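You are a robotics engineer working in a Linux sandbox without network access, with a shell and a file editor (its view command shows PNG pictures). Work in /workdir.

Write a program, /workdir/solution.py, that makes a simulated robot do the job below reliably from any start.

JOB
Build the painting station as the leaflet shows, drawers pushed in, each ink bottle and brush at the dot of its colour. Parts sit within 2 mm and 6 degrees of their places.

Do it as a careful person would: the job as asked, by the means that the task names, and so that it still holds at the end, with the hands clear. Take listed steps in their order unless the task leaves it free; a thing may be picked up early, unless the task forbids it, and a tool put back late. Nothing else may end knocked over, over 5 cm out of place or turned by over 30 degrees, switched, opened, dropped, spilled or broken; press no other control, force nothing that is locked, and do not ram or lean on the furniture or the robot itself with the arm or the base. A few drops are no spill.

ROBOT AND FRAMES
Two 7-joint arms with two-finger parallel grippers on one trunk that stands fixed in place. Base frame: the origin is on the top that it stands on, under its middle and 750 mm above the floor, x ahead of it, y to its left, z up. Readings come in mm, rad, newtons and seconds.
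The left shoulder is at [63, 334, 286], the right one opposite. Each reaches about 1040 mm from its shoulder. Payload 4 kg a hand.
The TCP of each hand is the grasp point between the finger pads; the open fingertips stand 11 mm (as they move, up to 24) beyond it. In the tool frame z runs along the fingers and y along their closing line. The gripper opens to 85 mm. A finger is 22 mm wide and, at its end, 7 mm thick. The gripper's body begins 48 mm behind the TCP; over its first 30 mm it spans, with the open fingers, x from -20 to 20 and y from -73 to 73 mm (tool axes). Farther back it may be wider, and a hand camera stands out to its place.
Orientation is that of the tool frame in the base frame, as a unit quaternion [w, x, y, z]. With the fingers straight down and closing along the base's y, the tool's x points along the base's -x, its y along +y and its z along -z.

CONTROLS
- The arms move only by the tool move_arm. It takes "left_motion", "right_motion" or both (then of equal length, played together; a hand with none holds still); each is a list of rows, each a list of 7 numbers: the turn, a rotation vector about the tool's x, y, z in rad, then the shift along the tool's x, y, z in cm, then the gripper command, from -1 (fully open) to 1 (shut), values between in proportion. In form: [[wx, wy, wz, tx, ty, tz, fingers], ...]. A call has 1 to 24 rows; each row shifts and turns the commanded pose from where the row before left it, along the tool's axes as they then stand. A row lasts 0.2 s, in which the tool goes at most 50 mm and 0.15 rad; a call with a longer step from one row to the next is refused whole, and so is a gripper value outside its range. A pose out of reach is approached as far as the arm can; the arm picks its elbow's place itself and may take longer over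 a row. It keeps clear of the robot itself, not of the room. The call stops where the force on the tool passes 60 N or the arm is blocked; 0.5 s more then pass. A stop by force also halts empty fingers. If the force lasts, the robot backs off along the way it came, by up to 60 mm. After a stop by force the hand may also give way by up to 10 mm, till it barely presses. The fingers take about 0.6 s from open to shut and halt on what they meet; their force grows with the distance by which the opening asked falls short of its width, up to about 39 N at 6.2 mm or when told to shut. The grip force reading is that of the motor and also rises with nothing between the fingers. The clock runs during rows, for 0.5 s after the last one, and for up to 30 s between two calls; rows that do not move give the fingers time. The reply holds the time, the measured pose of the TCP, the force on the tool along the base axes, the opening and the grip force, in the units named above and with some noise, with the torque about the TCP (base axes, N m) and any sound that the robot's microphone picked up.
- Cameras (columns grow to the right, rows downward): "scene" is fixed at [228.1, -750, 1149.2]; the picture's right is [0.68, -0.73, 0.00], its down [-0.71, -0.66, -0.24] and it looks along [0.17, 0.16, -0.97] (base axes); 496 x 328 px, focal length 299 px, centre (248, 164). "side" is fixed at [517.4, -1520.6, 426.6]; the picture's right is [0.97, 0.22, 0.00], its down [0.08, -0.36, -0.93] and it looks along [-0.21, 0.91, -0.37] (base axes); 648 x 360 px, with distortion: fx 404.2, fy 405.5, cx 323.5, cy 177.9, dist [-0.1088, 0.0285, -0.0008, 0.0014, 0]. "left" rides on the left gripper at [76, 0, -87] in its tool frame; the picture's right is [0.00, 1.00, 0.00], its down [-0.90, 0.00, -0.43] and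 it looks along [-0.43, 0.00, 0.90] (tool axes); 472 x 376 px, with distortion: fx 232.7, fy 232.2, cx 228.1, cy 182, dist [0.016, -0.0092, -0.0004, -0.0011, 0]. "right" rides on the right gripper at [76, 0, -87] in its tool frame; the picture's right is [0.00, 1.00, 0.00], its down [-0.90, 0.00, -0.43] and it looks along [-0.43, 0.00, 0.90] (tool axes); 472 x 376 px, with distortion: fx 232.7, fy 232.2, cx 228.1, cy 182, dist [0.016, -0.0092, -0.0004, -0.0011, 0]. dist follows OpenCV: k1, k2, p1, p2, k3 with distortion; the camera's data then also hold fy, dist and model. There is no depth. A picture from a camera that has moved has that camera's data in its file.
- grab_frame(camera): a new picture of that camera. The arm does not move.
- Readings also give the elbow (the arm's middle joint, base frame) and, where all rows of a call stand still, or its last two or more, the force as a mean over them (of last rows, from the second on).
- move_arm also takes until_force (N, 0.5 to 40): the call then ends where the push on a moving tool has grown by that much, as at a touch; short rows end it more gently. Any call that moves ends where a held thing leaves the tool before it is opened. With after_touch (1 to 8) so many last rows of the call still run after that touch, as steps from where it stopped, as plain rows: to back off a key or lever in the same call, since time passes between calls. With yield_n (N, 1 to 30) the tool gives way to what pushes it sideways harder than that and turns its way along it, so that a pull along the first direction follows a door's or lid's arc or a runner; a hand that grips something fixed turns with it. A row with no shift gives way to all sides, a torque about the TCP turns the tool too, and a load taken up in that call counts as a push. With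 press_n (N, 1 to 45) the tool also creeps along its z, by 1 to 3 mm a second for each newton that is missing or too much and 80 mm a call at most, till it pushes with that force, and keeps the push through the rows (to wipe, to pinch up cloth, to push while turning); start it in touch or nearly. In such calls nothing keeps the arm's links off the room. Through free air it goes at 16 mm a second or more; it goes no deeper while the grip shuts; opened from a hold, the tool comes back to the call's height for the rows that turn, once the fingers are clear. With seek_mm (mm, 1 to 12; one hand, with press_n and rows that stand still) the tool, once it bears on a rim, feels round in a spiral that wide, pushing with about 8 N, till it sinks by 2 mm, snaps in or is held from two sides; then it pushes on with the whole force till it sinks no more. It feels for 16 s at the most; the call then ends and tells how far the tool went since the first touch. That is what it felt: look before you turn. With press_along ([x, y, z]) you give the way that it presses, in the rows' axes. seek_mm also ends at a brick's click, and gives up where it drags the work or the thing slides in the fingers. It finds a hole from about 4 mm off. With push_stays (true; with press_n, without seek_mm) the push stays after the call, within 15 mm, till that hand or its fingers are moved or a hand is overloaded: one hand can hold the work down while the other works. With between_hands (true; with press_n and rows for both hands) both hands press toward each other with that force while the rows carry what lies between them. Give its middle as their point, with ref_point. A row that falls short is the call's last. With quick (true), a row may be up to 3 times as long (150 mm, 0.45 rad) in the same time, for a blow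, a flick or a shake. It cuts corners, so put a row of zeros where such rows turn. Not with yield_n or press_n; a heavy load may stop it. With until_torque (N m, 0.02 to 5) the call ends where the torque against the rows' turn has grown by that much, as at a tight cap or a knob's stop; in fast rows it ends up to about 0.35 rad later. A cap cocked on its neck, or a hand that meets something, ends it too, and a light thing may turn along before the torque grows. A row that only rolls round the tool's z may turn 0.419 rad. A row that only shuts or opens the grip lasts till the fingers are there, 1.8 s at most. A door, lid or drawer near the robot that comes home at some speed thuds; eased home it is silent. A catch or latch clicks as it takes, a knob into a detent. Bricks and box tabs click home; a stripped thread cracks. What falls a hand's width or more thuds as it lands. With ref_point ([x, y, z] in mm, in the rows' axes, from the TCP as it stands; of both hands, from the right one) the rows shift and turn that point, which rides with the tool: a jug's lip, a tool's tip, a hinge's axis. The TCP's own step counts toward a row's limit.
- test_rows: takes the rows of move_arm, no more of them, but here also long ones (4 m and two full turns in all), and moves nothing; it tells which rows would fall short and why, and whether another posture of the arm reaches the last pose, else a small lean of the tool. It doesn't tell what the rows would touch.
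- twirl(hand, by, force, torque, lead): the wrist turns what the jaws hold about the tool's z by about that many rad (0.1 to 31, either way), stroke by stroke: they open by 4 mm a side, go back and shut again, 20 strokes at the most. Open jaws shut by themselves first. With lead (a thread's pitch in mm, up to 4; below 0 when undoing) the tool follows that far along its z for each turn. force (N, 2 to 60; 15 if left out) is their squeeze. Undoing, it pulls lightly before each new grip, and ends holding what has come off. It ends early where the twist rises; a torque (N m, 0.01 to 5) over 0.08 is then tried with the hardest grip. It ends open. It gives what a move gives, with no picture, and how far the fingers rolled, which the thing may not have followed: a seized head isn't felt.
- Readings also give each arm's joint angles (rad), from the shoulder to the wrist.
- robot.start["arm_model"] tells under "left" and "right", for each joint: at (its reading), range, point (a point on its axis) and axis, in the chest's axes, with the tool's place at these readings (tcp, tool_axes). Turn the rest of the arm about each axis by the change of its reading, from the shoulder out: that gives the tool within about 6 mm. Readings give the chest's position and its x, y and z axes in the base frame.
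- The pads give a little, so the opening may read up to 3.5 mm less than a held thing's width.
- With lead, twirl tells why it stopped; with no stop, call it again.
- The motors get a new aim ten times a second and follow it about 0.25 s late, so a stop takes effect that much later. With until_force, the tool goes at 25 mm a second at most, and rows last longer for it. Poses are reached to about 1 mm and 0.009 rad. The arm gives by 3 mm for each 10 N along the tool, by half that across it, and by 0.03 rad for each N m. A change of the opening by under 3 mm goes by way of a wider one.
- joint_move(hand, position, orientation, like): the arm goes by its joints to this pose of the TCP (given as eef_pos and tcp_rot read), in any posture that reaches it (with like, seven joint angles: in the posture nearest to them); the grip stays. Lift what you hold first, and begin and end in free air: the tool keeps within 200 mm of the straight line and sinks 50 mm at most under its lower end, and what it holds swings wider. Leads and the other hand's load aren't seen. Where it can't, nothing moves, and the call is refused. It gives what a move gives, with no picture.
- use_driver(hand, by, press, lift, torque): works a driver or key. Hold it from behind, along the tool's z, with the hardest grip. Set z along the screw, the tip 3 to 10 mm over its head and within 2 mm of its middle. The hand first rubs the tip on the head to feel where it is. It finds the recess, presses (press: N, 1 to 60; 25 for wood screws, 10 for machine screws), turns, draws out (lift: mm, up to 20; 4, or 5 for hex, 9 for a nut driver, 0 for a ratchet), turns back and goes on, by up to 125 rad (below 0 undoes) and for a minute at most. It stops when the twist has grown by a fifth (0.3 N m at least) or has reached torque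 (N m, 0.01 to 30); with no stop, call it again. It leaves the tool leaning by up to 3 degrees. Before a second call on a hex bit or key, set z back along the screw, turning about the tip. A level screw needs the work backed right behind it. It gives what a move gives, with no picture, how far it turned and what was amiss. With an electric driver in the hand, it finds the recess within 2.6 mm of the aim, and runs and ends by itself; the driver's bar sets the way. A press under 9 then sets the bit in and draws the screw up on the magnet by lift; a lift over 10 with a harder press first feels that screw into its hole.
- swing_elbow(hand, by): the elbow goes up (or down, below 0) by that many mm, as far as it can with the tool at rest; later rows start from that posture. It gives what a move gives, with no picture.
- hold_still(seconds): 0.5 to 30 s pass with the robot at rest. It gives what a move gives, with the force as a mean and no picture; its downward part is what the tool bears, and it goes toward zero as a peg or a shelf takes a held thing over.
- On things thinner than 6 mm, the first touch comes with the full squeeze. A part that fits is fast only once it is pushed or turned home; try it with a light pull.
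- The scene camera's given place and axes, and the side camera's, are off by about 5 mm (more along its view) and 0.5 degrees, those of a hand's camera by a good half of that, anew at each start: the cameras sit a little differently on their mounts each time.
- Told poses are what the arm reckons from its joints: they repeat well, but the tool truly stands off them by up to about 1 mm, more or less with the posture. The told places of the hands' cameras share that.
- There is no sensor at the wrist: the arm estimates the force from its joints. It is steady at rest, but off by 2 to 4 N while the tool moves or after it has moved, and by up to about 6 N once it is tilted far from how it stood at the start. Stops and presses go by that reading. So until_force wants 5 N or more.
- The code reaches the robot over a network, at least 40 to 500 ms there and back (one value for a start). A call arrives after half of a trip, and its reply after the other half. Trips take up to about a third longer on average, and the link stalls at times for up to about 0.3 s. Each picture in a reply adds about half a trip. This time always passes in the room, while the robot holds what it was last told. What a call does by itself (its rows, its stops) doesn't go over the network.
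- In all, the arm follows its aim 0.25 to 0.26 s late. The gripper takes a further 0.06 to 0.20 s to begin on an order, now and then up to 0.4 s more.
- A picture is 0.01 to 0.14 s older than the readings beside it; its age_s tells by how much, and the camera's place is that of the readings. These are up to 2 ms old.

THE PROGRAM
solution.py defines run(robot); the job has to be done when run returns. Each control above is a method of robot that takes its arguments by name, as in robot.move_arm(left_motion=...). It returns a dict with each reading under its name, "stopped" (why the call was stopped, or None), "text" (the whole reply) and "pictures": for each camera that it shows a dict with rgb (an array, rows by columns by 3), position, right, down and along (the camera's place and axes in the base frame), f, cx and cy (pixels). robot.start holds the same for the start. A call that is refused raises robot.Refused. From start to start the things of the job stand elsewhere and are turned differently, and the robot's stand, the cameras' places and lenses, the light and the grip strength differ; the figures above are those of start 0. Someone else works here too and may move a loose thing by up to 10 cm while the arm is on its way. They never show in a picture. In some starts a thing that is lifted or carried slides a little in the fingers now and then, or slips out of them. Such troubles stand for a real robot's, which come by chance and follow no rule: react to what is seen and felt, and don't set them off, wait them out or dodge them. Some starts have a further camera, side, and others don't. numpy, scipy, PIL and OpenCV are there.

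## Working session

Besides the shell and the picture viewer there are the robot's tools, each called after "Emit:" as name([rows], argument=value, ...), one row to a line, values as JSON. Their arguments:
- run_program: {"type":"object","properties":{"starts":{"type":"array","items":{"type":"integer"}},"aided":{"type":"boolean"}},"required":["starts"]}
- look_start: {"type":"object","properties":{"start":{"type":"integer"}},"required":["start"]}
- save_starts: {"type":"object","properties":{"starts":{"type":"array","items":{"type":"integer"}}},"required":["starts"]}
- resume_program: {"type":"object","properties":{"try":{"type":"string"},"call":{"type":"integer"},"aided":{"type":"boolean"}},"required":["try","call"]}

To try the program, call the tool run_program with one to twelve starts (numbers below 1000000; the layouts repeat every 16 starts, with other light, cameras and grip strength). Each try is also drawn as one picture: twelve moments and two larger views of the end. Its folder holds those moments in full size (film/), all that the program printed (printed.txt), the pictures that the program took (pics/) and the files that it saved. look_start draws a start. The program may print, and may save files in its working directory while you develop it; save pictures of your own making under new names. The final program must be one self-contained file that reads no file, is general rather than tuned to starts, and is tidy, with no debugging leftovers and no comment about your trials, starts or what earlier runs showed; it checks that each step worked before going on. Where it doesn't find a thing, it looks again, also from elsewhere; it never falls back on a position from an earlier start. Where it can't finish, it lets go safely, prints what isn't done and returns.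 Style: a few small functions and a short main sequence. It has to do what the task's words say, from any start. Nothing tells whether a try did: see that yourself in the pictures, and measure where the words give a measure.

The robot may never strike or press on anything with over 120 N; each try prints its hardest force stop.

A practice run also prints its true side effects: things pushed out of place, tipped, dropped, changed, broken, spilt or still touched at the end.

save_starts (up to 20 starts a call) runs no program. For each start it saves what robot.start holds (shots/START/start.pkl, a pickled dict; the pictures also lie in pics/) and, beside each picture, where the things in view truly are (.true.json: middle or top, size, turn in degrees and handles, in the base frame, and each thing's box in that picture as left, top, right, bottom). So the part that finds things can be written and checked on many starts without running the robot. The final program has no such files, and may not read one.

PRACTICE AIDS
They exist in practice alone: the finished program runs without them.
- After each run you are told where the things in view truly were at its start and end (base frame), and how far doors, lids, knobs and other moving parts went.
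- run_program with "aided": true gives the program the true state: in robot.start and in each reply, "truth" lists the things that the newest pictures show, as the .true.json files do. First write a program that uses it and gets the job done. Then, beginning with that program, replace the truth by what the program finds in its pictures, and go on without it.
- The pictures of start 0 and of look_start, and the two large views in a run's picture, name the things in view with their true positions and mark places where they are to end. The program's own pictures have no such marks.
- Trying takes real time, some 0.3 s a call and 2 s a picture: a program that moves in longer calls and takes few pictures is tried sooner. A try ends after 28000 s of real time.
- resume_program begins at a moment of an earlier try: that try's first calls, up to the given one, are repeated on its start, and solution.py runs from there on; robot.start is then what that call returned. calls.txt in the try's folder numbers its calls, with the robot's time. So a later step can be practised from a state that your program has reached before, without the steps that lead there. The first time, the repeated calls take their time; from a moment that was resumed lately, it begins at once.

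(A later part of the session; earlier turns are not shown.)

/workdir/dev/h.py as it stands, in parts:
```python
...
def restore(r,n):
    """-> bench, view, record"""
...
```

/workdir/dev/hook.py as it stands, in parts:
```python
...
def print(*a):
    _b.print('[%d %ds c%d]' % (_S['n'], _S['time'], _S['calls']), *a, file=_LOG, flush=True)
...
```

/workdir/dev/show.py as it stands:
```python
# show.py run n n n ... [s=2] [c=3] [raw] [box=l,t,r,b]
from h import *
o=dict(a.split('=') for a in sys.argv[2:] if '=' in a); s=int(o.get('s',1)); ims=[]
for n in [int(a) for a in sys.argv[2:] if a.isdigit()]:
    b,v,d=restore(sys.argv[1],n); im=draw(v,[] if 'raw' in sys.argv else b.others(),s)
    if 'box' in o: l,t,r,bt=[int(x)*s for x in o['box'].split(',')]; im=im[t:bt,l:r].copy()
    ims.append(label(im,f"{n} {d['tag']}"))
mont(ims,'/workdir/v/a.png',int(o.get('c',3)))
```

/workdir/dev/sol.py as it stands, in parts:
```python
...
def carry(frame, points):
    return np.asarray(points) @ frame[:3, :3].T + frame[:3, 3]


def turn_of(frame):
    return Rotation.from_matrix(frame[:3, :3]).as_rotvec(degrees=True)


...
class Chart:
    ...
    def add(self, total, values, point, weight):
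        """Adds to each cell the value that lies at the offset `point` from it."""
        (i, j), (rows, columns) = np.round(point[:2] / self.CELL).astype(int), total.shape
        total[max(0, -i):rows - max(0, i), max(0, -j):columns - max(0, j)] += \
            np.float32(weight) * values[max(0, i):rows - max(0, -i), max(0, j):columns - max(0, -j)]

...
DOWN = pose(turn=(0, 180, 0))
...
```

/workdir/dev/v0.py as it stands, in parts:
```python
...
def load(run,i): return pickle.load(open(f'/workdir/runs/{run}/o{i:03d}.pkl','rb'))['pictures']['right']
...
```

View /workdir/v/a.png

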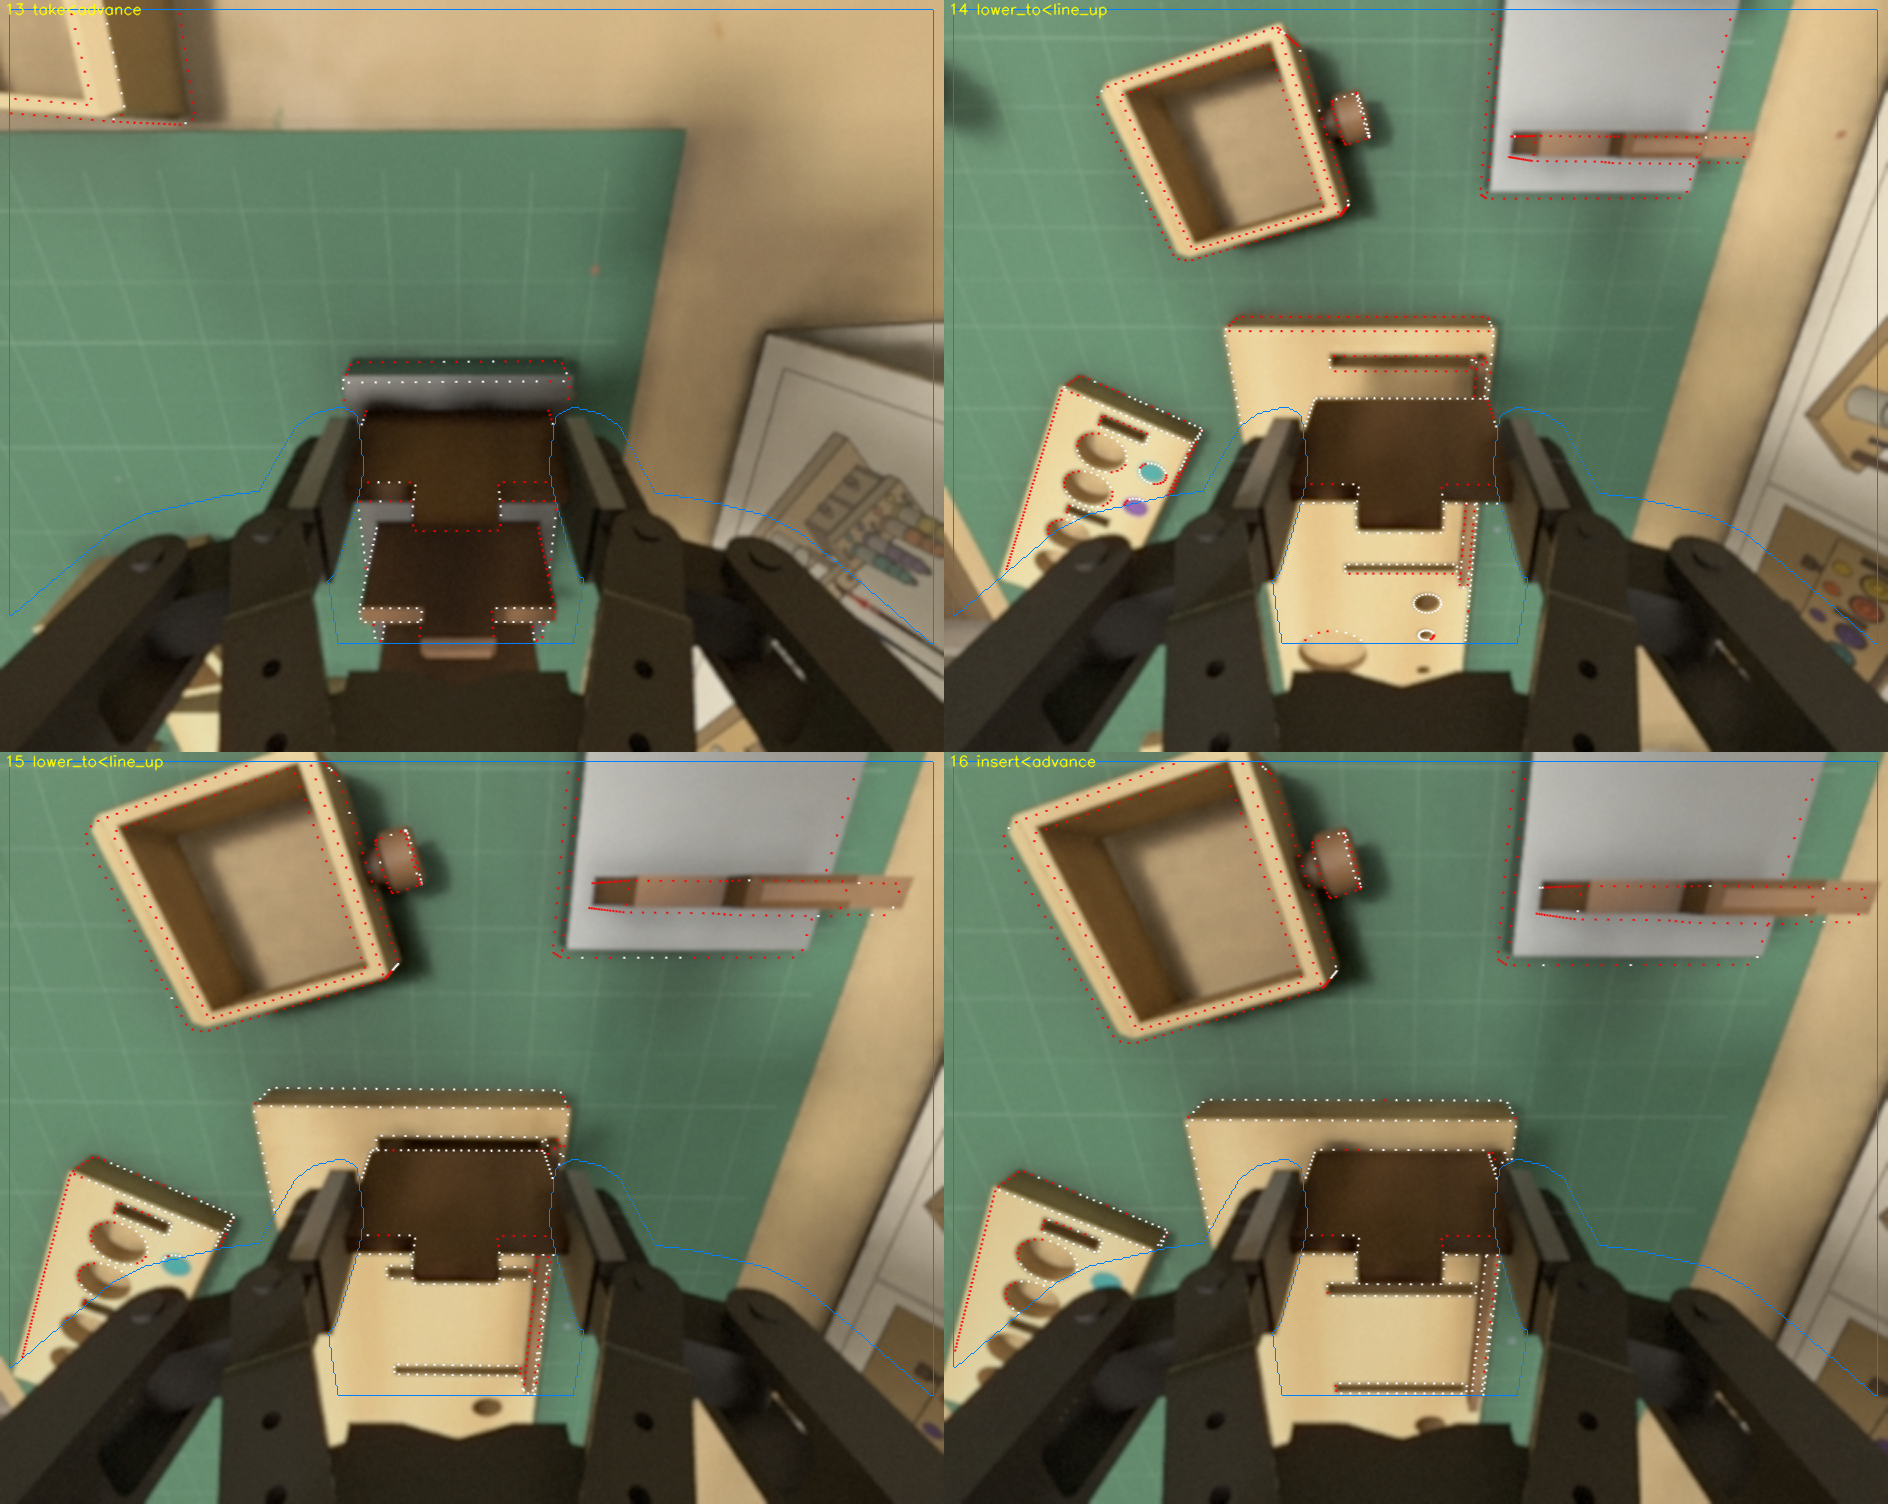

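```bash
cd /workdir/dev && python show.py 015_start1 15 16 19 22 raw s=6 c=2 box=160,175,310,280; cat > t17.py <<'E'
from h import *
for n in range(12,24):
    b,v,d=restore('015_start1',n)
    print(n,d['tag'],v.tool[:3,3].round(2),turn_of(inv(b.base.at)@v.tool@inv(DOWN)).round(2),'base',b.base.at[:3,3].round(2),turn_of(b.base.at).round(2),d['last']['right_ft_force'],d['last']['right_width'], None if b.hold is None else b.hold[:3,3])
    if n in(12,16): print([ (t['name'],t['centre'],t['yaw']) for t in d['truth'] if 'base' in t['name'] or 'upri' in t['name']])
print(inv(b.arm.camera.told)@b.arm.camera.mount)
E
python t17.py
```

```text
12 sight<take [ 195.95 -880.46  125.67] [ 0.16  0.04 -0.02] base [ 275.5 -599.5    8.3] [ 0.07  0.1  89.84] [-0.4, 0.5, 0.0] 85.2 None
[('station base', [275.0, -600.0, 21.0], 90.0), ('station upright', [195.0, -880.0, 40.0], 90.0), ('station upright', [195.0, -835.0, 40.0], 90.0), ('station upright', [195.0, -790.0, 40.0], 90.0)]
13 take<advance [ 194.76 -881.2    56.6 ] [-0.25 -0.14 -0.54] base [ 275.5 -599.5    8.3] [ 0.07  0.1  89.84] [-0.1, 0.4, 0.7] 55.9 None
14 lower_to<line_up [ 258.99 -714.76  103.24] [-0.05 -0.09 -0.1 ] base [ 275.5 -599.5    8.3] [ 0.07  0.1  89.84] [-0.2, -0.8, 1.5] 55.9 [-1.31 -0.14 43.93]
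15 lower_to<line_up [ 259.1  -713.45   75.18] [-0.57  0.1   0.22] base [ 275.85 -600.85    8.6 ] [ 0.09  0.01 89.54] [-0.7, -0.2, 2.3] 55.9 [-1.37  0.06 44.1 ]
16 insert<advance [ 258.78 -714.47   67.99] [-0.04  0.18  0.06] base [ 275.13 -601.15    9.15] [ 0.    0.02 89.69] [0.3, -0.5, 1.0] 55.9 [-1.46  0.05 43.96]
[('station base', [275.0, -600.0, 21.0], 90.0), ('station upright', [259.0, -713.0, 52.0], 90.0), ('station upright', [195.0, -835.0, 40.0], 90.0), ('station upright', [195.0, -790.0, 40.0], 90.0)]
17 lower_to<line_up [ 257.54 -715.32  104.5 ] [-0.63  0.48 -0.45] base [ 275.13 -601.15    9.15] [ 0.    0.02 89.69] [-0.3, -0.5, -0.4] 55.9 [-1.48  0.01 43.8 ]
18 lower_to<line_up [ 258.79 -713.28   75.68] [-0.01  0.23  0.25] base [ 275.85 -600.92    9.17] [ 0.03 -0.02 89.48] [-0.8, 0.3, 0.8] 55.9 [-1.25  0.07 43.92]
19 insert<advance [ 258.68 -715.12   68.23] [-0.53  0.13  0.06] base [ 275.47 -601.21    9.35] [-0.01  0.03 89.65] [-0.9, -0.4, 1.6] 55.9 [-1.36  0.08 43.79]
20 lower_to<line_up [ 258.54 -714.89  104.27] [-0.54  0.11 -0.43] base [ 275.47 -601.21    9.35] [-0.01  0.03 89.65] [-0.3, 0.5, 0.1] 55.9 [-1.16  0.11 43.69]
21 lower_to<line_up [ 258.92 -713.79   75.16] [-0.53  0.13  0.23] base [ 275.91 -601.16    9.07] [ 0.01  0.03 89.52] [0.1, -0.1, 0.3] 55.9 [-1.15  0.13 43.74]
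22 insert<advance [ 258.34 -714.8    68.26] [-0.21  0.66  0.06] base [ 275.22 -601.22    9.15] [-0.06  0.09 89.69] [-1.1, 0.3, 1.7] 55.9 [-1.26  0.08 43.61]
23 lower_to<set_down [ 425.55 -491.7    73.27] [-0.64  0.16 45.04] base [ 275.22 -601.22    9.15] [-0.06  0.09 89.69] [-0.5, -0.1, 0.0] 55.9 [-1.09  0.03 43.53]
[[ 1.    0.   -0.    0.63]
 [-0.    1.    0.01 -0.37]
 [ 0.   -0.01  1.   -3.  ]
 [ 0.    0.    0.    1.  ]]
```

View /workdir/v/a.png

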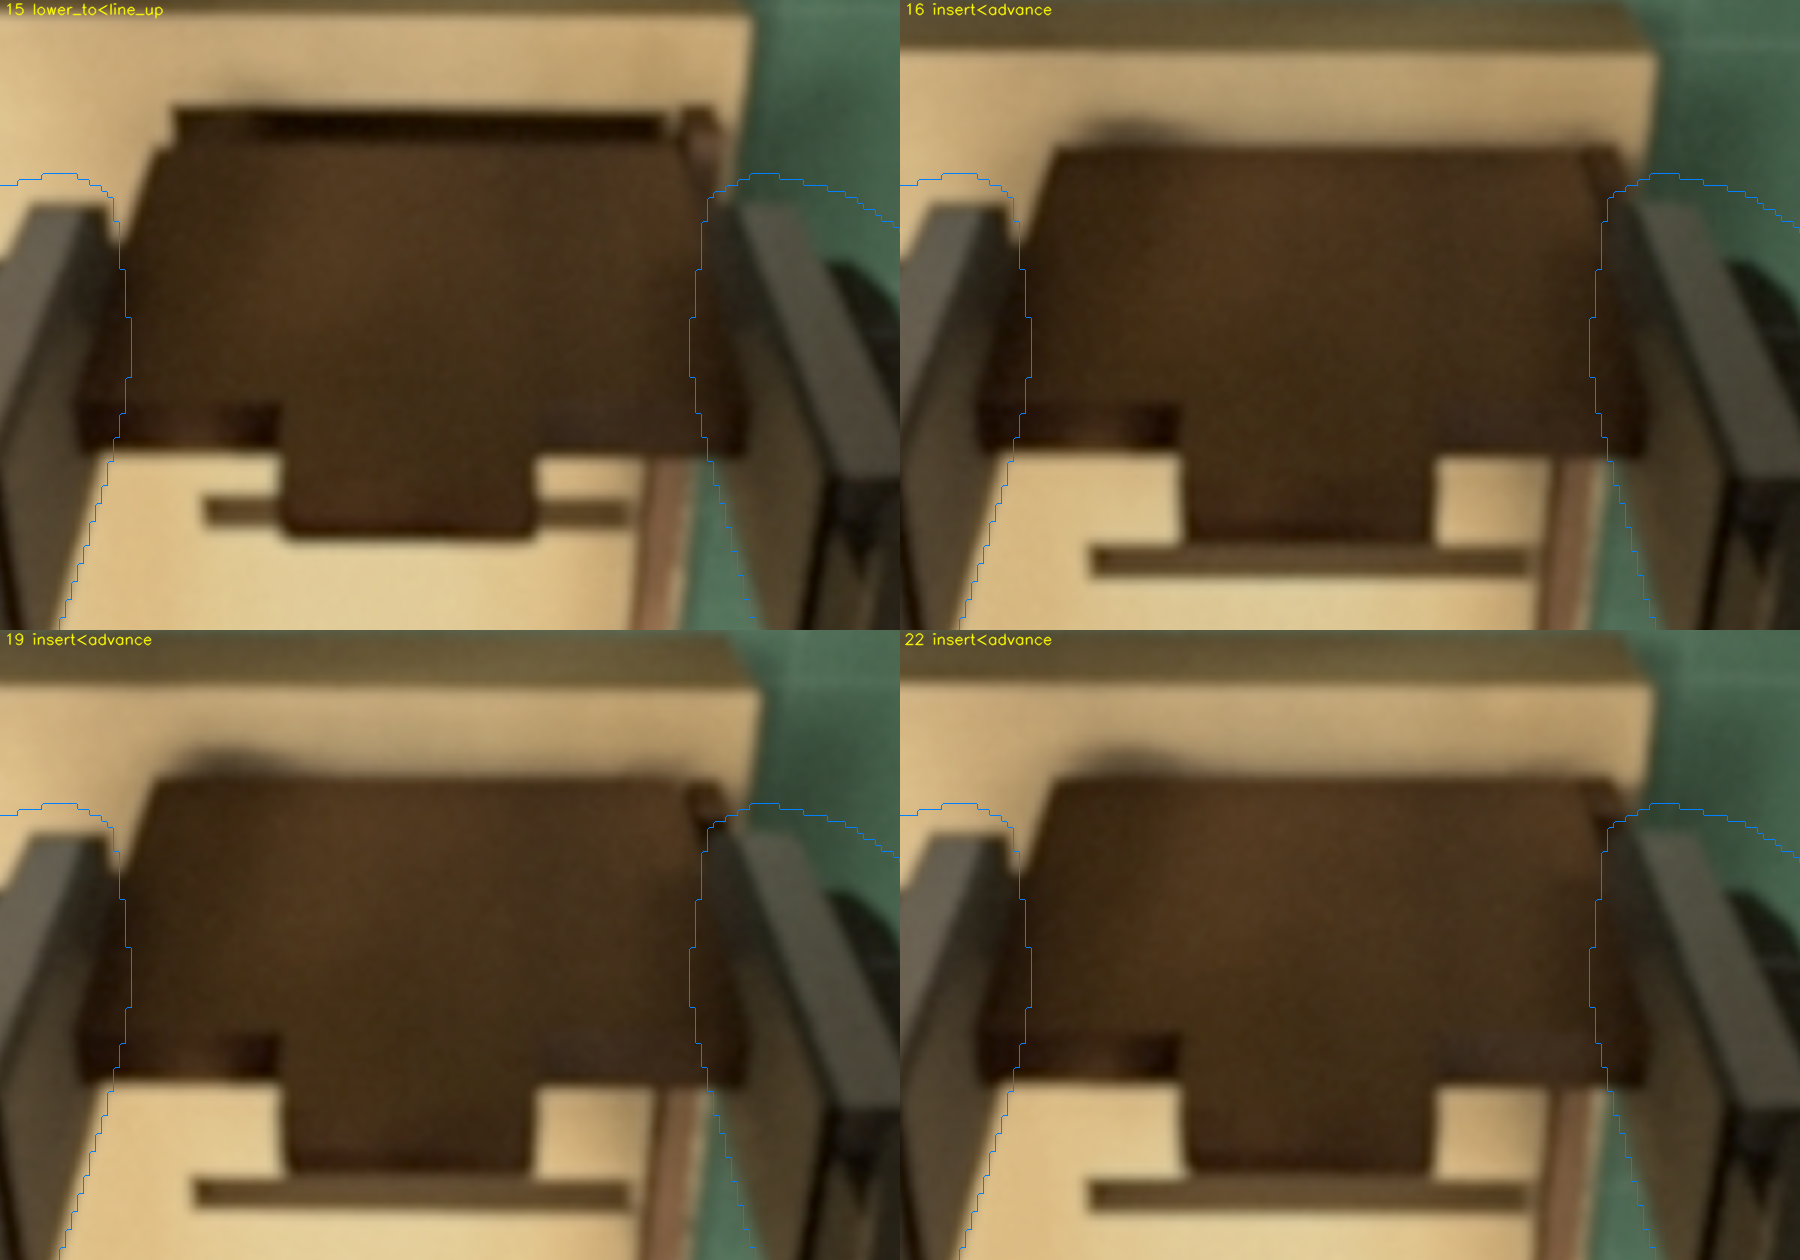

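```bash
cd /workdir && grep -v hold_still runs/015_start4/log.txt | sed -n '/yellow bottle$/,$p'  | head -24 | cut -c1-130; cd dev && python show.py 015_start4 71 72 73 74 76 77 s=4 c=3 box=160,150,310,340
```

```text
[70 331s c209] yellow bottle
[71 335s c211]    plan yellow bottle [ 448.7 -752.5    9.1] score 0.85 cost 0.3 tilt 0/0
[72 342s c215]    hold [-0.57 -0.75  0.01] [-0.3 -0.1 -0.2] agree 0.74
[72 355s c219]       joint_move [-61.  24.  -1. 108.   0.  48. 136.]
[73 356s c221]    hold [-0.19  0.03  0.08] [ 0.  -0.5  0. ] agree 0.68
[73 356s c221]    goal [-0.46  0.98  0.39] [0.  0.1 0. ] agree 0.89
[74 357s c223]    hold [ 0.05  0.01 -0.14] [-0.   0.1 -0. ] agree 0.69
[74 357s c223]    goal [-0.2   0.46  0.42] [0.  0.1 0. ] agree 0.89
[75 359s c225]    hold [-14.44  -0.21  -6.78] [  0. -30.  -0.] agree 0.75
[75 359s c225]    seat [14.74  0.25  6.11] [  0.1 -29.8   0.3] False
[75 359s c225] yellow bottle: it did not go in
[75 373s c229]       joint_move [ -37.   31.    2.  107.   33.   58. -133.]
[76 374s c231]    hold [-0.55 -0.45  0.85] [-0.2  0.2 -0.1] agree 0.72
[76 374s c231]    goal [-0.57 -0.23  0.01] [-0.   0.  -0.1] agree 0.92
[77 375s c233]    hold [-0.38 -0.03  0.28] [-0.  -0.2  0. ] agree 0.75
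[77 375s c233]    goal [-0.33  0.02  0.14] [-0. -0.  0.] agree 0.93
[78 377s c235]    hold [-0.01 -0.   -0.  ] [-0.   0.1 -0. ] agree 0.76
[78 377s c235]    seat [ 0.35 -0.94  8.2 ] [-0.1  0.3 -0.2] True
[78 377s c235] yellow bottle: it did not go in
[79 381s c239]    hold [-0.42 -0.05  0.78] [-0.2  0.2 -0.1] agree 0.73
[79 381s c239]    goal [-0.75  0.19  0.08] [-0. -0. -0.] agree 0.92
[80 382s c241]    hold [-0.21 -0.01  0.1 ] [ 0.1 -0.2  0. ] agree 0.76
[80 382s c241]    goal [-0.28 -0.06  0.16] [-0. -0. -0.] agree 0.93
[81 384s c243]    hold [ 0.51  0.18 -1.37] [ 0.1 -0.4  0. ] agree 0.79
```

View /workdir/v/a.png

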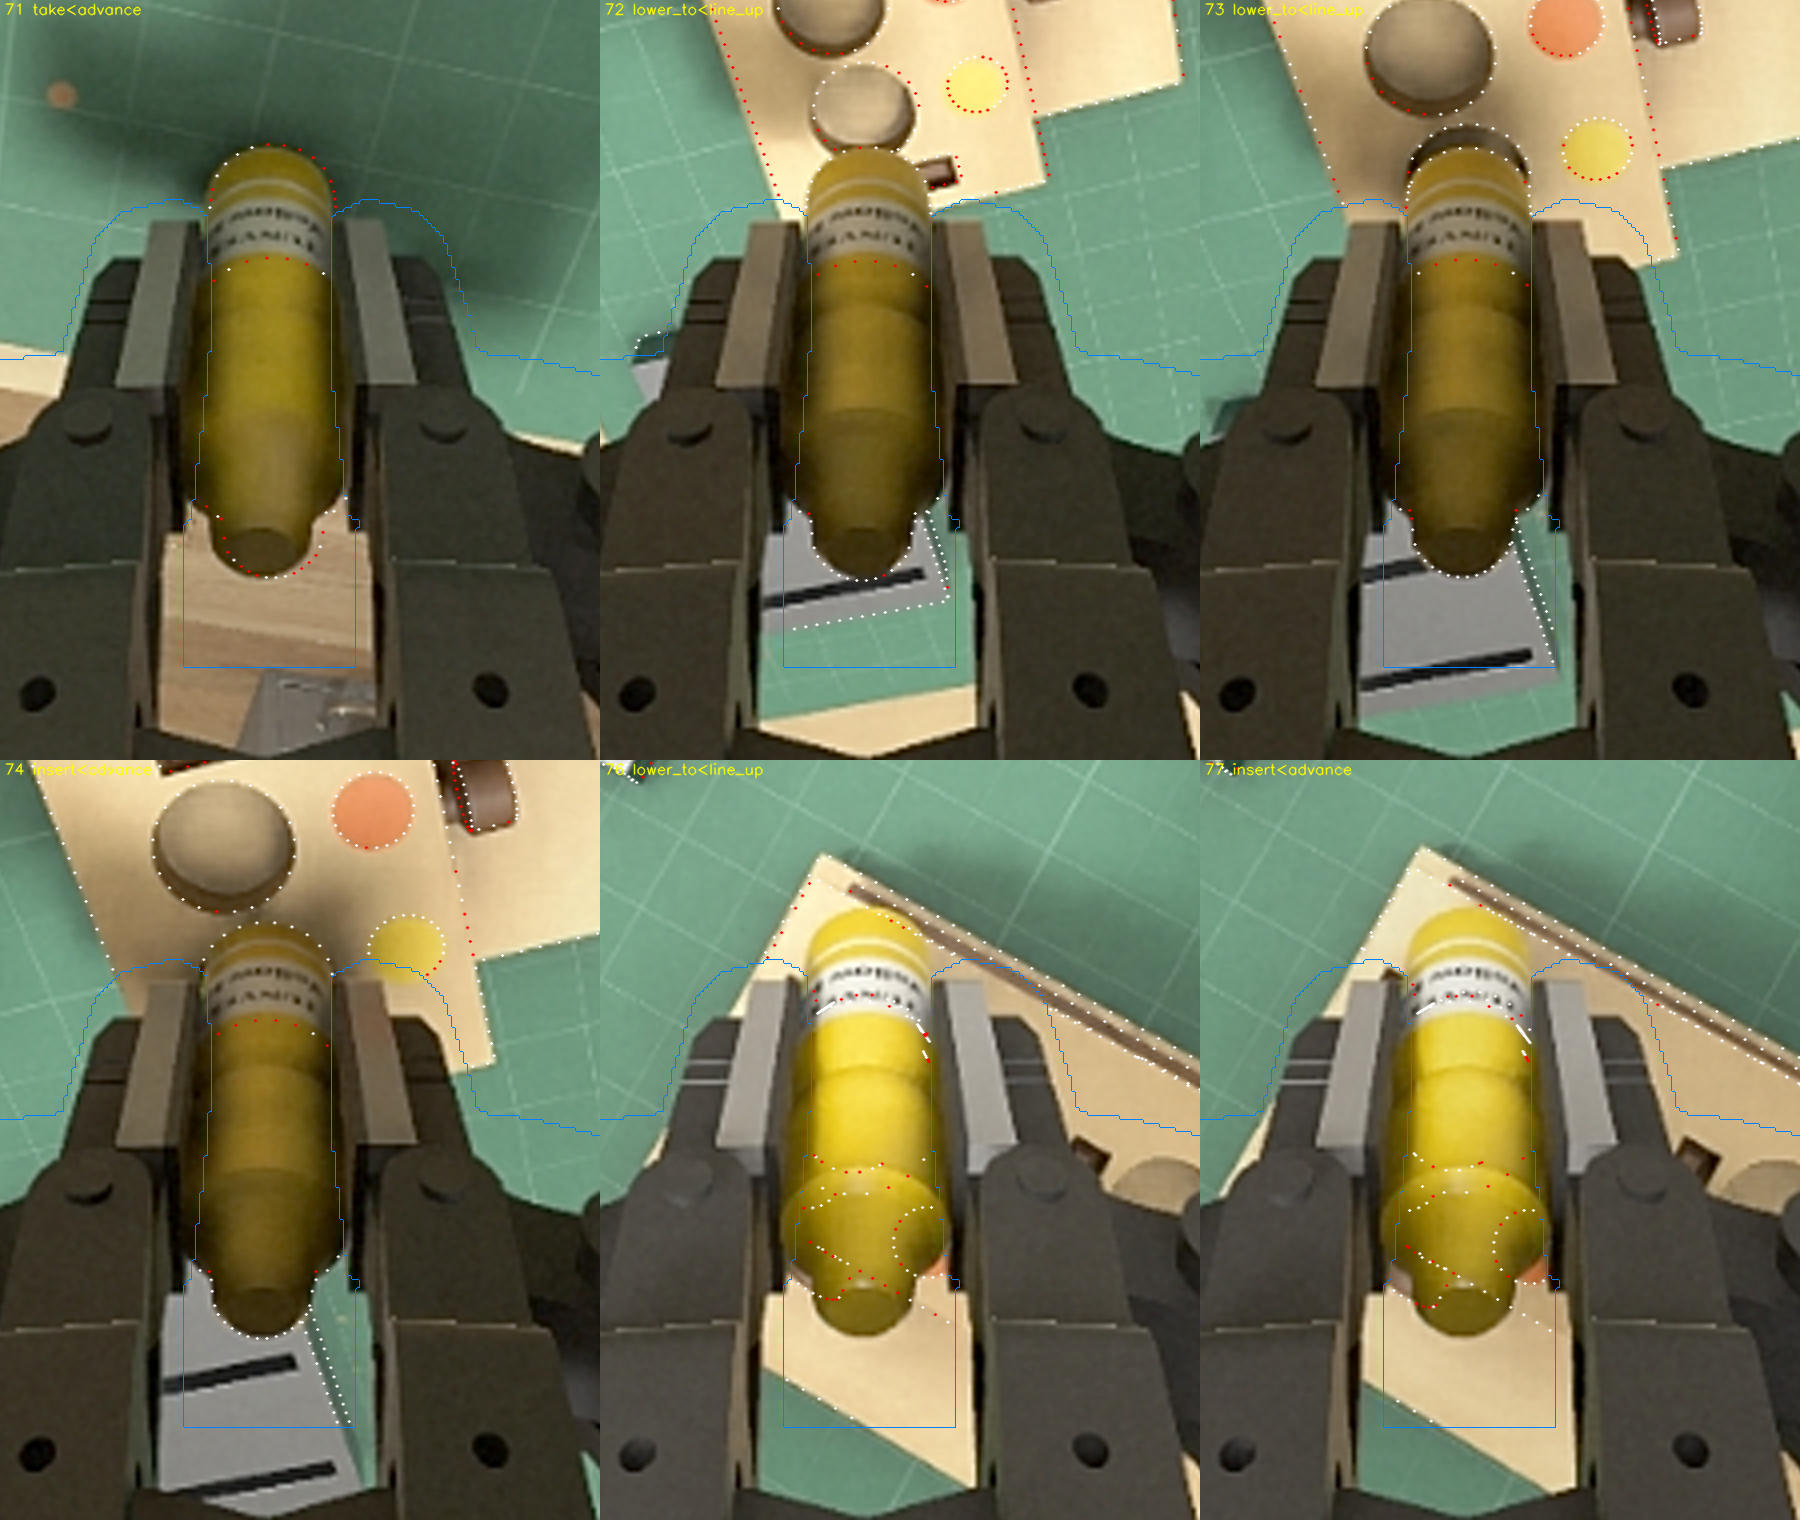

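```bash
cd /workdir && grep -v hold_still runs/015_start9/log.txt | sed -n '/red brush$/,$p'  | head -18 | cut -c1-130; cd dev && python show.py 015_start9 112 113 114 115 116 119 s=3 c=3 box=130,60,330,376
```

```text
[112 582s c340] red brush
[113 586s c342]    plan red brush [ 189.2 -300.3   14.5] score 0.80 cost 3.0 tilt 30/29
[114 594s c346]    hold [ 2.56  0.1  -1.44] [ 0.1  0.  -0. ] agree 0.81
[115 605s c351]    hold [-2.07  0.23  0.91] [-0.1 -1.4  0. ] agree 0.86
[115 605s c351]    goal [-0.04 -1.02 -0.02] [0. 0. 0.] agree 0.91
[116 607s c353]    hold [-0.33  0.07  0.14] [-0.  -0.2  0. ] agree 0.82
[116 607s c353]    goal [ 0.28  0.2  -0.02] [ 0. -0. -0.] agree 0.90
[117 611s c355]    hold [ 0.14  0.21 -3.71] [-0.1  0.9  0.1] agree 0.73
[117 611s c355]    seat [-2.08 -0.44 10.16] [0.  1.  0.4] True
[117 611s c355] red brush: it did not go in
[118 616s c359]    hold [-0.57  0.05  0.22] [-0.  -0.4  0. ] agree 0.85
[118 616s c359]    goal [0.08 0.3  0.  ] [ 0. -0. -0.] agree 0.89
[119 617s c361]    hold [-0.08  0.15  0.05] [-0.1 -0.1  0.1] agree 0.84
[119 617s c361]    goal [-0.12 -0.06  0.17] [0. 0. 0.] agree 0.90
[120 622s c363]    hold [-1.3   0.07  1.67] [-0.1 -1.3  0. ] agree 0.63
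[120 622s c363]    seat [ 2.69 -0.96 13.48] [-0.3 -1.3 -0.1] True
[120 622s c363] red brush: it did not go in
[121 626s c367]    hold [ 0.46 -0.1  -0.3 ] [ 0.1  0.3 -0. ] agree 0.78
```

View /workdir/v/a.png

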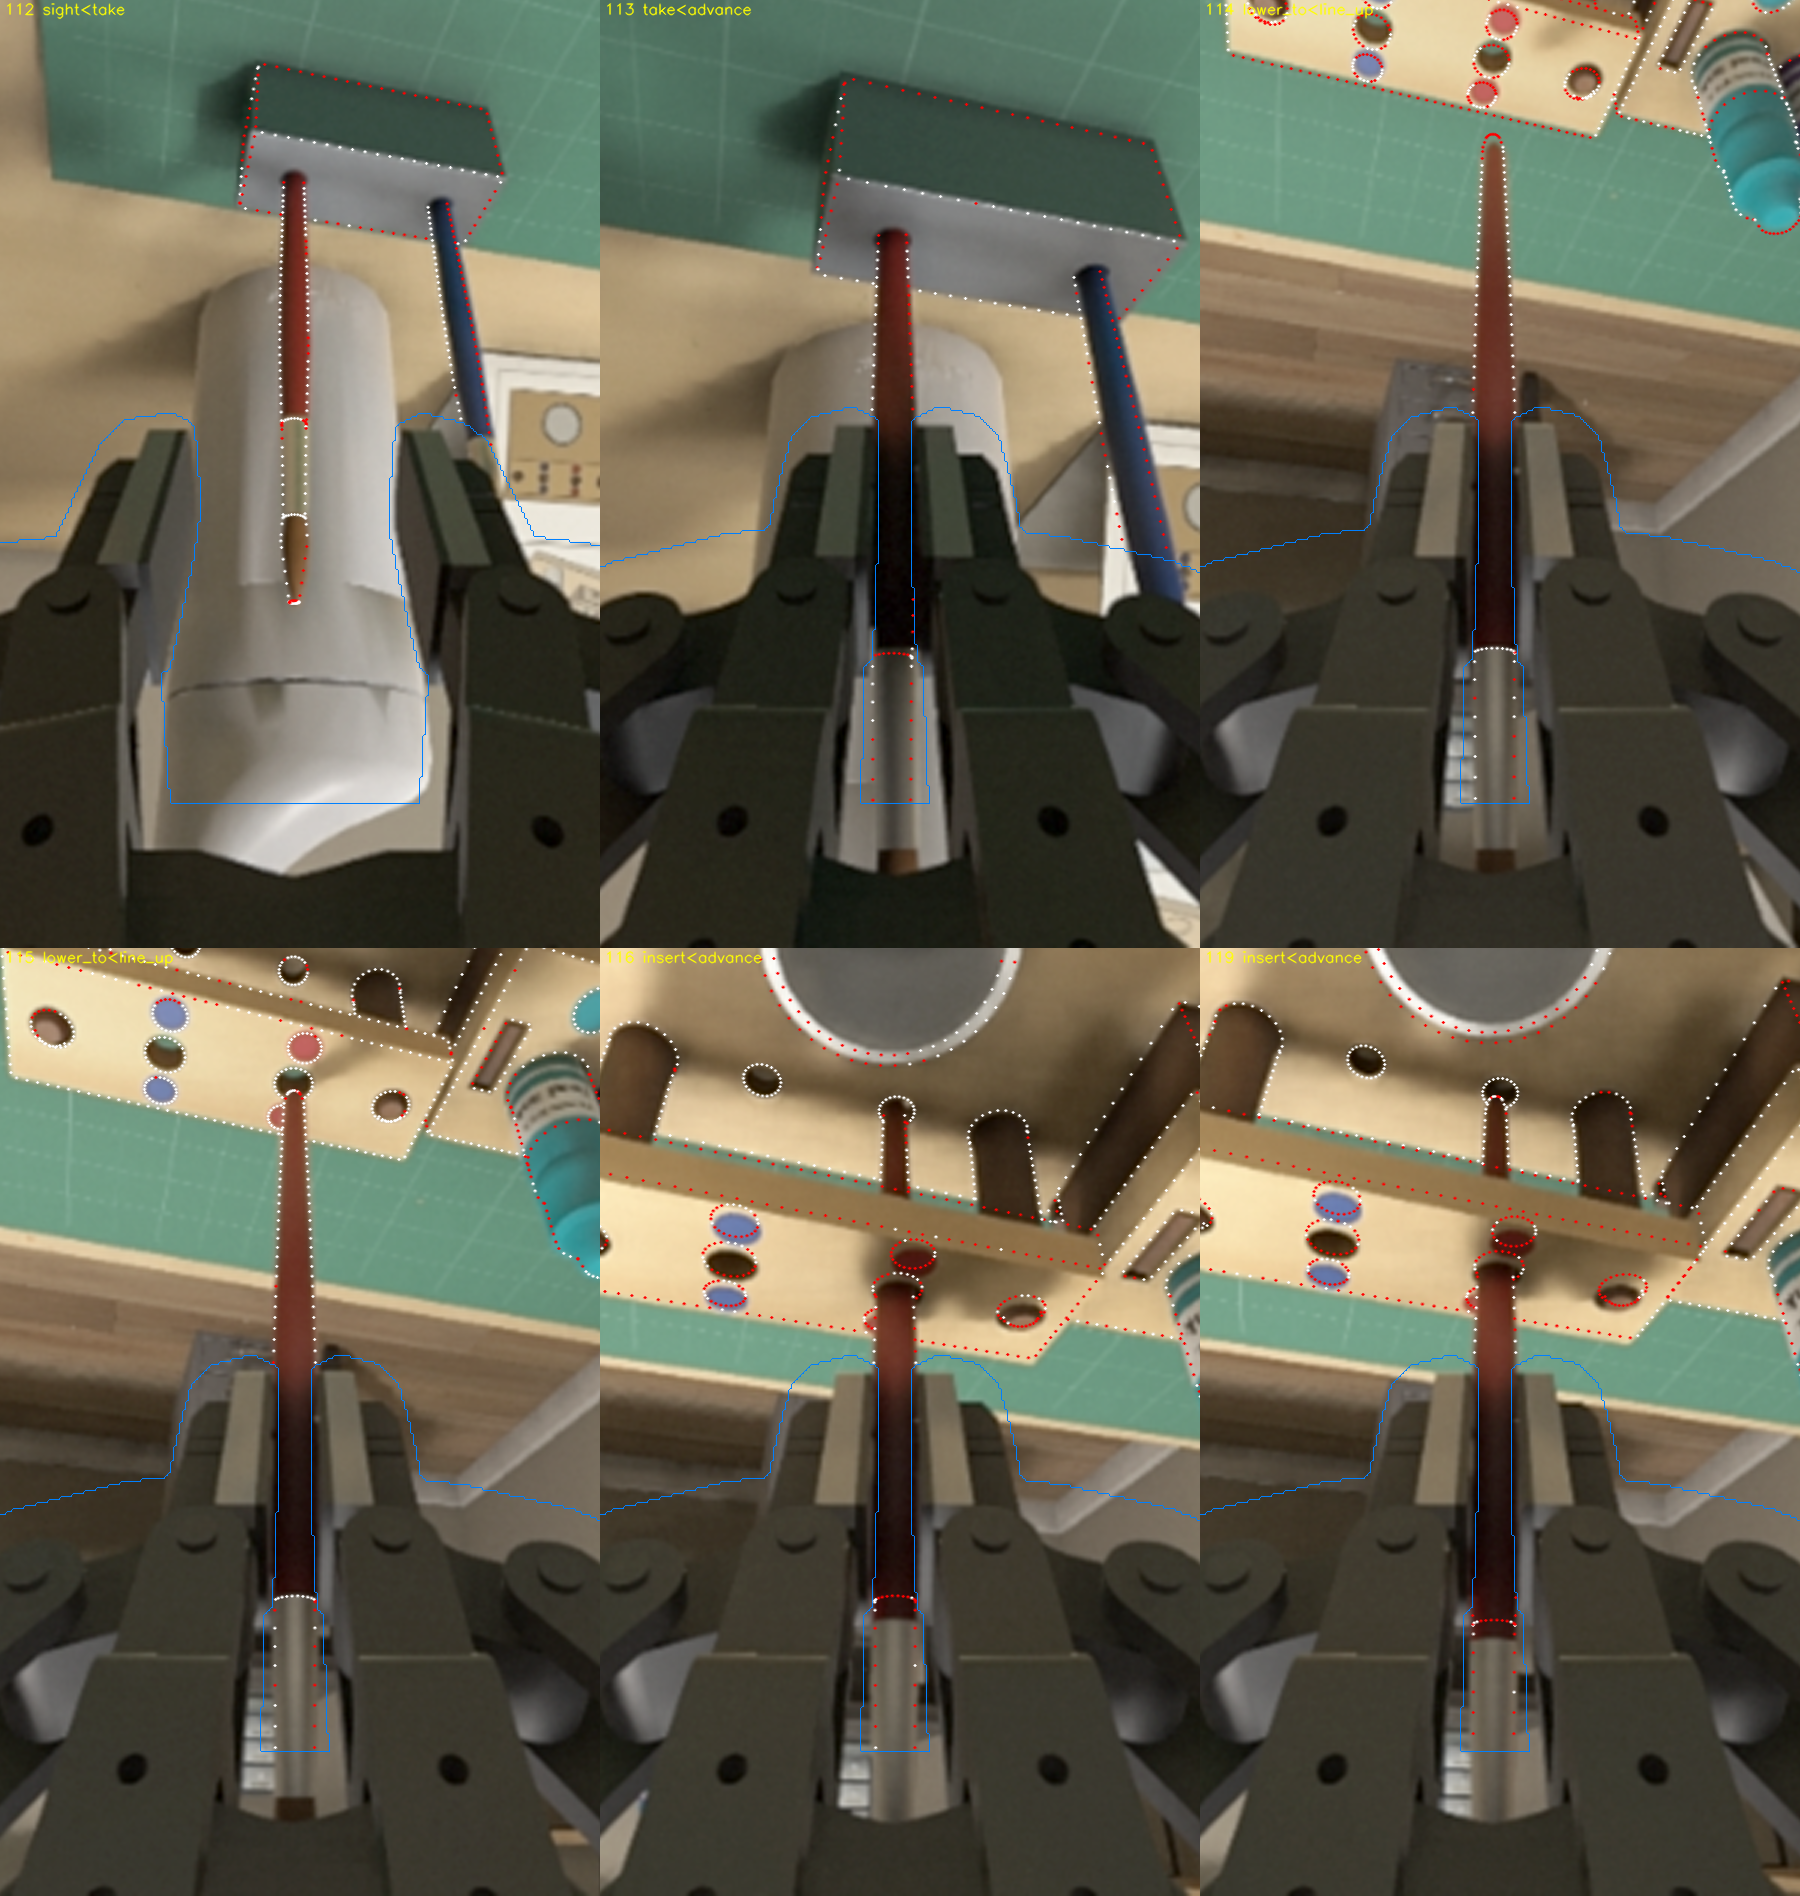

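```bash
cd /workdir/dev && cat > t17.py <<'E'
from h import *
for n in range(112,138):
    b,v,d=restore('015_start9',n)
    t=[t for t in d['truth'] if 'brush' in t['name'] and 'rail' not in t['name']]
    if n==112: print(t)
    bs=[t for t in d['truth'] if 'base' in t['name']]
    if 'insert' in d['tag'] or n<116:
      goal=b.base.at@b.parts[-2].goal
      print(n,d['tag'][:6],v.tool[:3,3].round(1),d['last']['right_ft_force'],d['last']['right_width'],d['last']['right_finger_force'],[(x['centre']) for x in t],goal[:3,3].round(1), None if b.hold is None else carry(v.tool@b.hold,[0,0,79.5]).round(1))
E
python t17.py; python -c "
import json;d=json.load(open('/workdir/shots/9/pics/000_scene.true.json'));print(type(d));print([x for x in (d if isinstance(d,list) else d['things']) if 'brush' in x['name']])"
```

```text
[{'name': 'red mop brush', 'centre': [187.0, -301.0, 94.0], 'size': [8.0, 8.0, 161.0], 'yaw': 90.0, 'tilt': 0, 'foot_top_z': [13.0, 174.0]}]
112 sight< [ 227.8 -291.4  177.5] [1.4, -3.0, 0.0] 37.2 0.1 [[187.0, -301.0, 94.0]] [ 331.6 -595.    12.5] [ 242.3 -287.8  206.7]
113 take<a [ 195.5 -299.1  118.1] [1.1, -0.8, 0.0] 8.0 21.2 [[187.0, -301.0, 94.0]] [ 331.6 -595.    12.5] [ 209.9 -295.3  147.2]
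114 lower_ [ 329.  -595.7  216.8] [-2.5, -2.1, 1.1] 8.0 20.5 [[335.0, -593.0, 192.0]] [ 331.6 -595.    12.5] [ 332.3 -594.9  192.6]
115 lower_ [ 327.2 -595.9  189.3] [-1.9, -1.0, 0.5] 8.0 20.8 [[333.0, -594.0, 164.0]] [ 330.6 -594.9   12.4] [ 330.2 -595.1  165.3]
116 insert [ 329.1 -596.3  122.9] [-0.4, -1.0, -0.2] 8.0 20.7 [[334.0, -594.0, 101.0]] [ 330.8 -595.2   12.4] [ 331.8 -595.6   98.9]
119 insert [ 330.5 -595.8  127.1] [-2.3, -1.2, 0.0] 8.0 21.1 [[336.0, -594.0, 108.0]] [ 331.1 -595.2   12.6] [ 332.8 -595.4  106.4]
122 insert [ 329.7 -595.7  117.7] [-2.4, -0.8, 1.0] 8.0 21.4 [[335.0, -594.0, 98.0]] [ 330.8 -595.3   12.5] [ 331.9 -595.4   96.4]
125 insert [ 330.  -596.1  117.1] [-2.5, -0.3, -0.9] 8.0 20.2 [[336.0, -594.0, 99.0]] [ 330.8 -595.    12.3] [ 331.9 -595.8   99.1]
128 insert [ 328.8 -595.8  116.5] [-3.6, -1.4, -0.7] 8.0 20.8 [[335.0, -594.0, 100.0]] [ 330.8 -594.7   12.3] [ 330.8 -595.5   99. ]
131 insert [ 329.5 -595.9  114.2] [-3.5, -0.7, 0.0] 8.0 20.5 [[336.0, -594.0, 99.0]] [ 331.1 -595.1   12.3] [ 331.5 -595.5   98.8]
134 insert [ 330.1 -596.7  113.4] [-2.6, -1.1, -1.8] 8.0 20.9 [[336.0, -593.0, 100.0]] [ 331.1 -595.3   12.5] [ 331.9 -595.6   98.6]
137 insert [ 333.1 -592.7  111.7] [-1.0, -0.5, -0.9] 8.0 21.1 [[329.0, -600.0, 98.0]] [ 331.7 -594.1   12.5] [ 332.5 -594.8   99.1]
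<class 'dict'>
[{'name': 'brush rail', 'centre': [425.0, -362.0, 14.0], 'size': [104.0, 32.0, 10.0], 'yaw': -76.0, 'tilt': 0, 'foot_top_z': [9.0, 19.0], 'box': [287, 202, 320, 218]}, {'name': 'red mop brush', 'centre': [187.0, -301.0, 94.0], 'size': [8.0, 8.0, 161.0], 'yaw': 90.0, 'tilt': 0, 'foot_top_z': [13.0, 174.0], 'box': [349, 140, 360, 152]}]
```

```bash
cd /workdir/dev && cat dims.py t16.py; ls ../runs | tail -12; python - <<'E'
import json,glob
seen={}
for f in sorted(glob.glob('/workdir/shots/*/pics/000_scene.true.json')):
    d=json.load(open(f))
    for x in d['things']: seen.setdefault(x['name'],set()).add((tuple(x['size']),tuple(x['foot_top_z'])))
for k,v in seen.items(): print(k,sorted(v)[:5])
E
```

```text
from h import *
def tune(name,make,q,cases,steps=(1,.5,.25),spread=(2,2,2,.3,.3,2)):
    q=dict(q); poses=[c[1] for c in cases]
    def score(q,upd=False):
        s=make(**q); tot=0
        for k,(vs,at,others) in enumerate(cases):
            a=fit(s,poses[k],vs,spread,others,3)
            if upd: poses[k]=a
            for v in vs:
                e=Edges(v,s,a,others,2); m=e.misses(a)
                tot+=(e.weights*np.exp(-.5*(m/.4)**2)).sum()/(len(m)+1)
        return tot/sum(len(c[0]) for c in cases)
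    score(q,True); best=b0=score(q,True)
    for st in steps:
        for k in q:
            for d in (st,-st):
                n=0
                while n<8:
                    r={**q,k:q[k]+d}; s=score(r)
                    if s>best+1e-3: q,best=r,s; n+=1; score(q,True)
                    else: break
                if n: break
    print(name,round(b0,3),round(best,3),{k:round(v,2) for k,v in q.items()},flush=True)
    return q
def P(shape,c,yaw): return pose(c)@spin(yaw)@pose(-shape.middle)
from dims import *
def cases(run,names,z):
    out=[]; n=12
    while os.path.exists(f'{rundir(run)}/v{n+2:03d}.pkl'):
        d=pickle.load(open(f'{rundir(run)}/v{n+1:03d}.pkl','rb'))
        if d['tag'].startswith('take'):
            b2,v2,_=restore(run,n+1); p=b2.held
            if names in p.name:
                b,v,_=restore(run,n); at=raised(p.at,z-p.at[2,3]); o=b.others(b.things[b2.things.index(p)])
                out.append(([v],at,o)); h=b2.hold@inv(p.at)@at
                out.append(([v2],v2.tool@h,b2.others(p)))
                b3,v3,_=restore(run,n+2); out.append(([v3],v3.tool@h,b3.others(b3.held)))
        n+=1
    return out
def bottle(d0=17,h0=2.3,d1=20.4,h1=41.5,d2=18,h2=45,d3=18,h3=60.8,d4=10.6,h4=65.7,d5=9.2,h5=69.7,d6=7,h6=71,lab=33.5):
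    return Shape([lathe((d0,0),(d1,h0),(d1,h1),(d2,h2)),lathe((d2,h2),(d3,h3),(d4,h4)),lathe((d4,h4),(d5,h5),(d6,h6))],bands=[ring(0,0,lab,d1)],round=True)
def upright(c=1,hc=1.5,sh=43,tw=20,th=51.5,H=54,ct=1.25):
    return Shape([slabs((6-2*c,56-2*c,0),(6,56,hc),(6,56,sh)),slabs((6,tw,sh),(6,tw,th),(6-2*ct,tw-2*ct,H))])
def post(d0=12,h0=1.5,sh=56.5,d=9,h=65.5,d2=6.5,H=68):
    return Shape([lathe((d0,0),(14,h0),(14,sh)),lathe((d,sh),(d,h),(d2,H))],round=True)
def pot(d0=36,h0=1.5,D=38,H=40,di=33): return Shape([lathe((d0,0),(D,h0),(D,H))],[ring(0,0,H,di)],round=True)
import inspect
def go(f,name,z):
    q={k:p.default for k,p in inspect.signature(f).parameters.items()}
    C=sum((cases(r,name,z) for r in sys.argv[2:]),[]); print(len(C)); tune(name,f,q,C,spread=(2,2,.005,.02,.02,1))
if sys.argv[1]=='a': go(bottle,'bottle',9)
else: go(upright,'upright',13); go(post,'post',9); go(pot,'pot',9)
012_start108
012_start109
012_start110
012_start97
012_start99
013_start7
014_start3
014_start4
015_start0
015_start1
015_start4
015_start9
station base [((252.0, 104.0, 24.0), (9.0, 33.0))]
station upright [((6.0, 56.0, 54.0), (13.0, 67.0))]
bottle deck [((132.0, 56.0, 12.0), (9.0, 21.0))]
little drawer [((51.0, 71.0, 30.0), (-1.0, 39.0)), ((51.0, 71.0, 30.0), (0.0, 30.0)), ((51.0, 71.0, 30.0), (0.0, 41.0)), ((51.0, 71.0, 30.0), (0.0, 44.0)), ((51.0, 71.0, 30.0), (9.0, 39.0))]
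rail post [((14.0, 14.0, 68.0), (9.0, 77.0))]
brush rail [((104.0, 32.0, 10.0), (0.0, 24.0)), ((104.0, 32.0, 10.0), (0.0, 26.0)), ((104.0, 32.0, 10.0), (9.0, 19.0))]
water pot [((38.0, 38.0, 40.0), (-1.0, 52.0)), ((38.0, 38.0, 40.0), (9.0, 49.0))]
yellow ink bottle [((21.0, 21.0, 71.0), (0.0, 71.0)), ((21.0, 21.0, 71.0), (9.0, 80.0))]
orange ink bottle [((21.0, 21.0, 71.0), (0.0, 71.0)), ((21.0, 21.0, 71.0), (9.0, 80.0))]
purple ink bottle [((21.0, 21.0, 71.0), (-5.0, 25.0)), ((21.0, 21.0, 71.0), (-3.0, 23.0)), ((21.0, 21.0, 71.0), (0.0, 71.0)), ((21.0, 21.0, 71.0), (9.0, 80.0))]
teal ink bottle [((21.0, 21.0, 71.0), (0.0, 71.0)), ((21.0, 21.0, 71.0), (9.0, 80.0))]
red mop brush [((8.0, 8.0, 161.0), (13.0, 174.0))]
```

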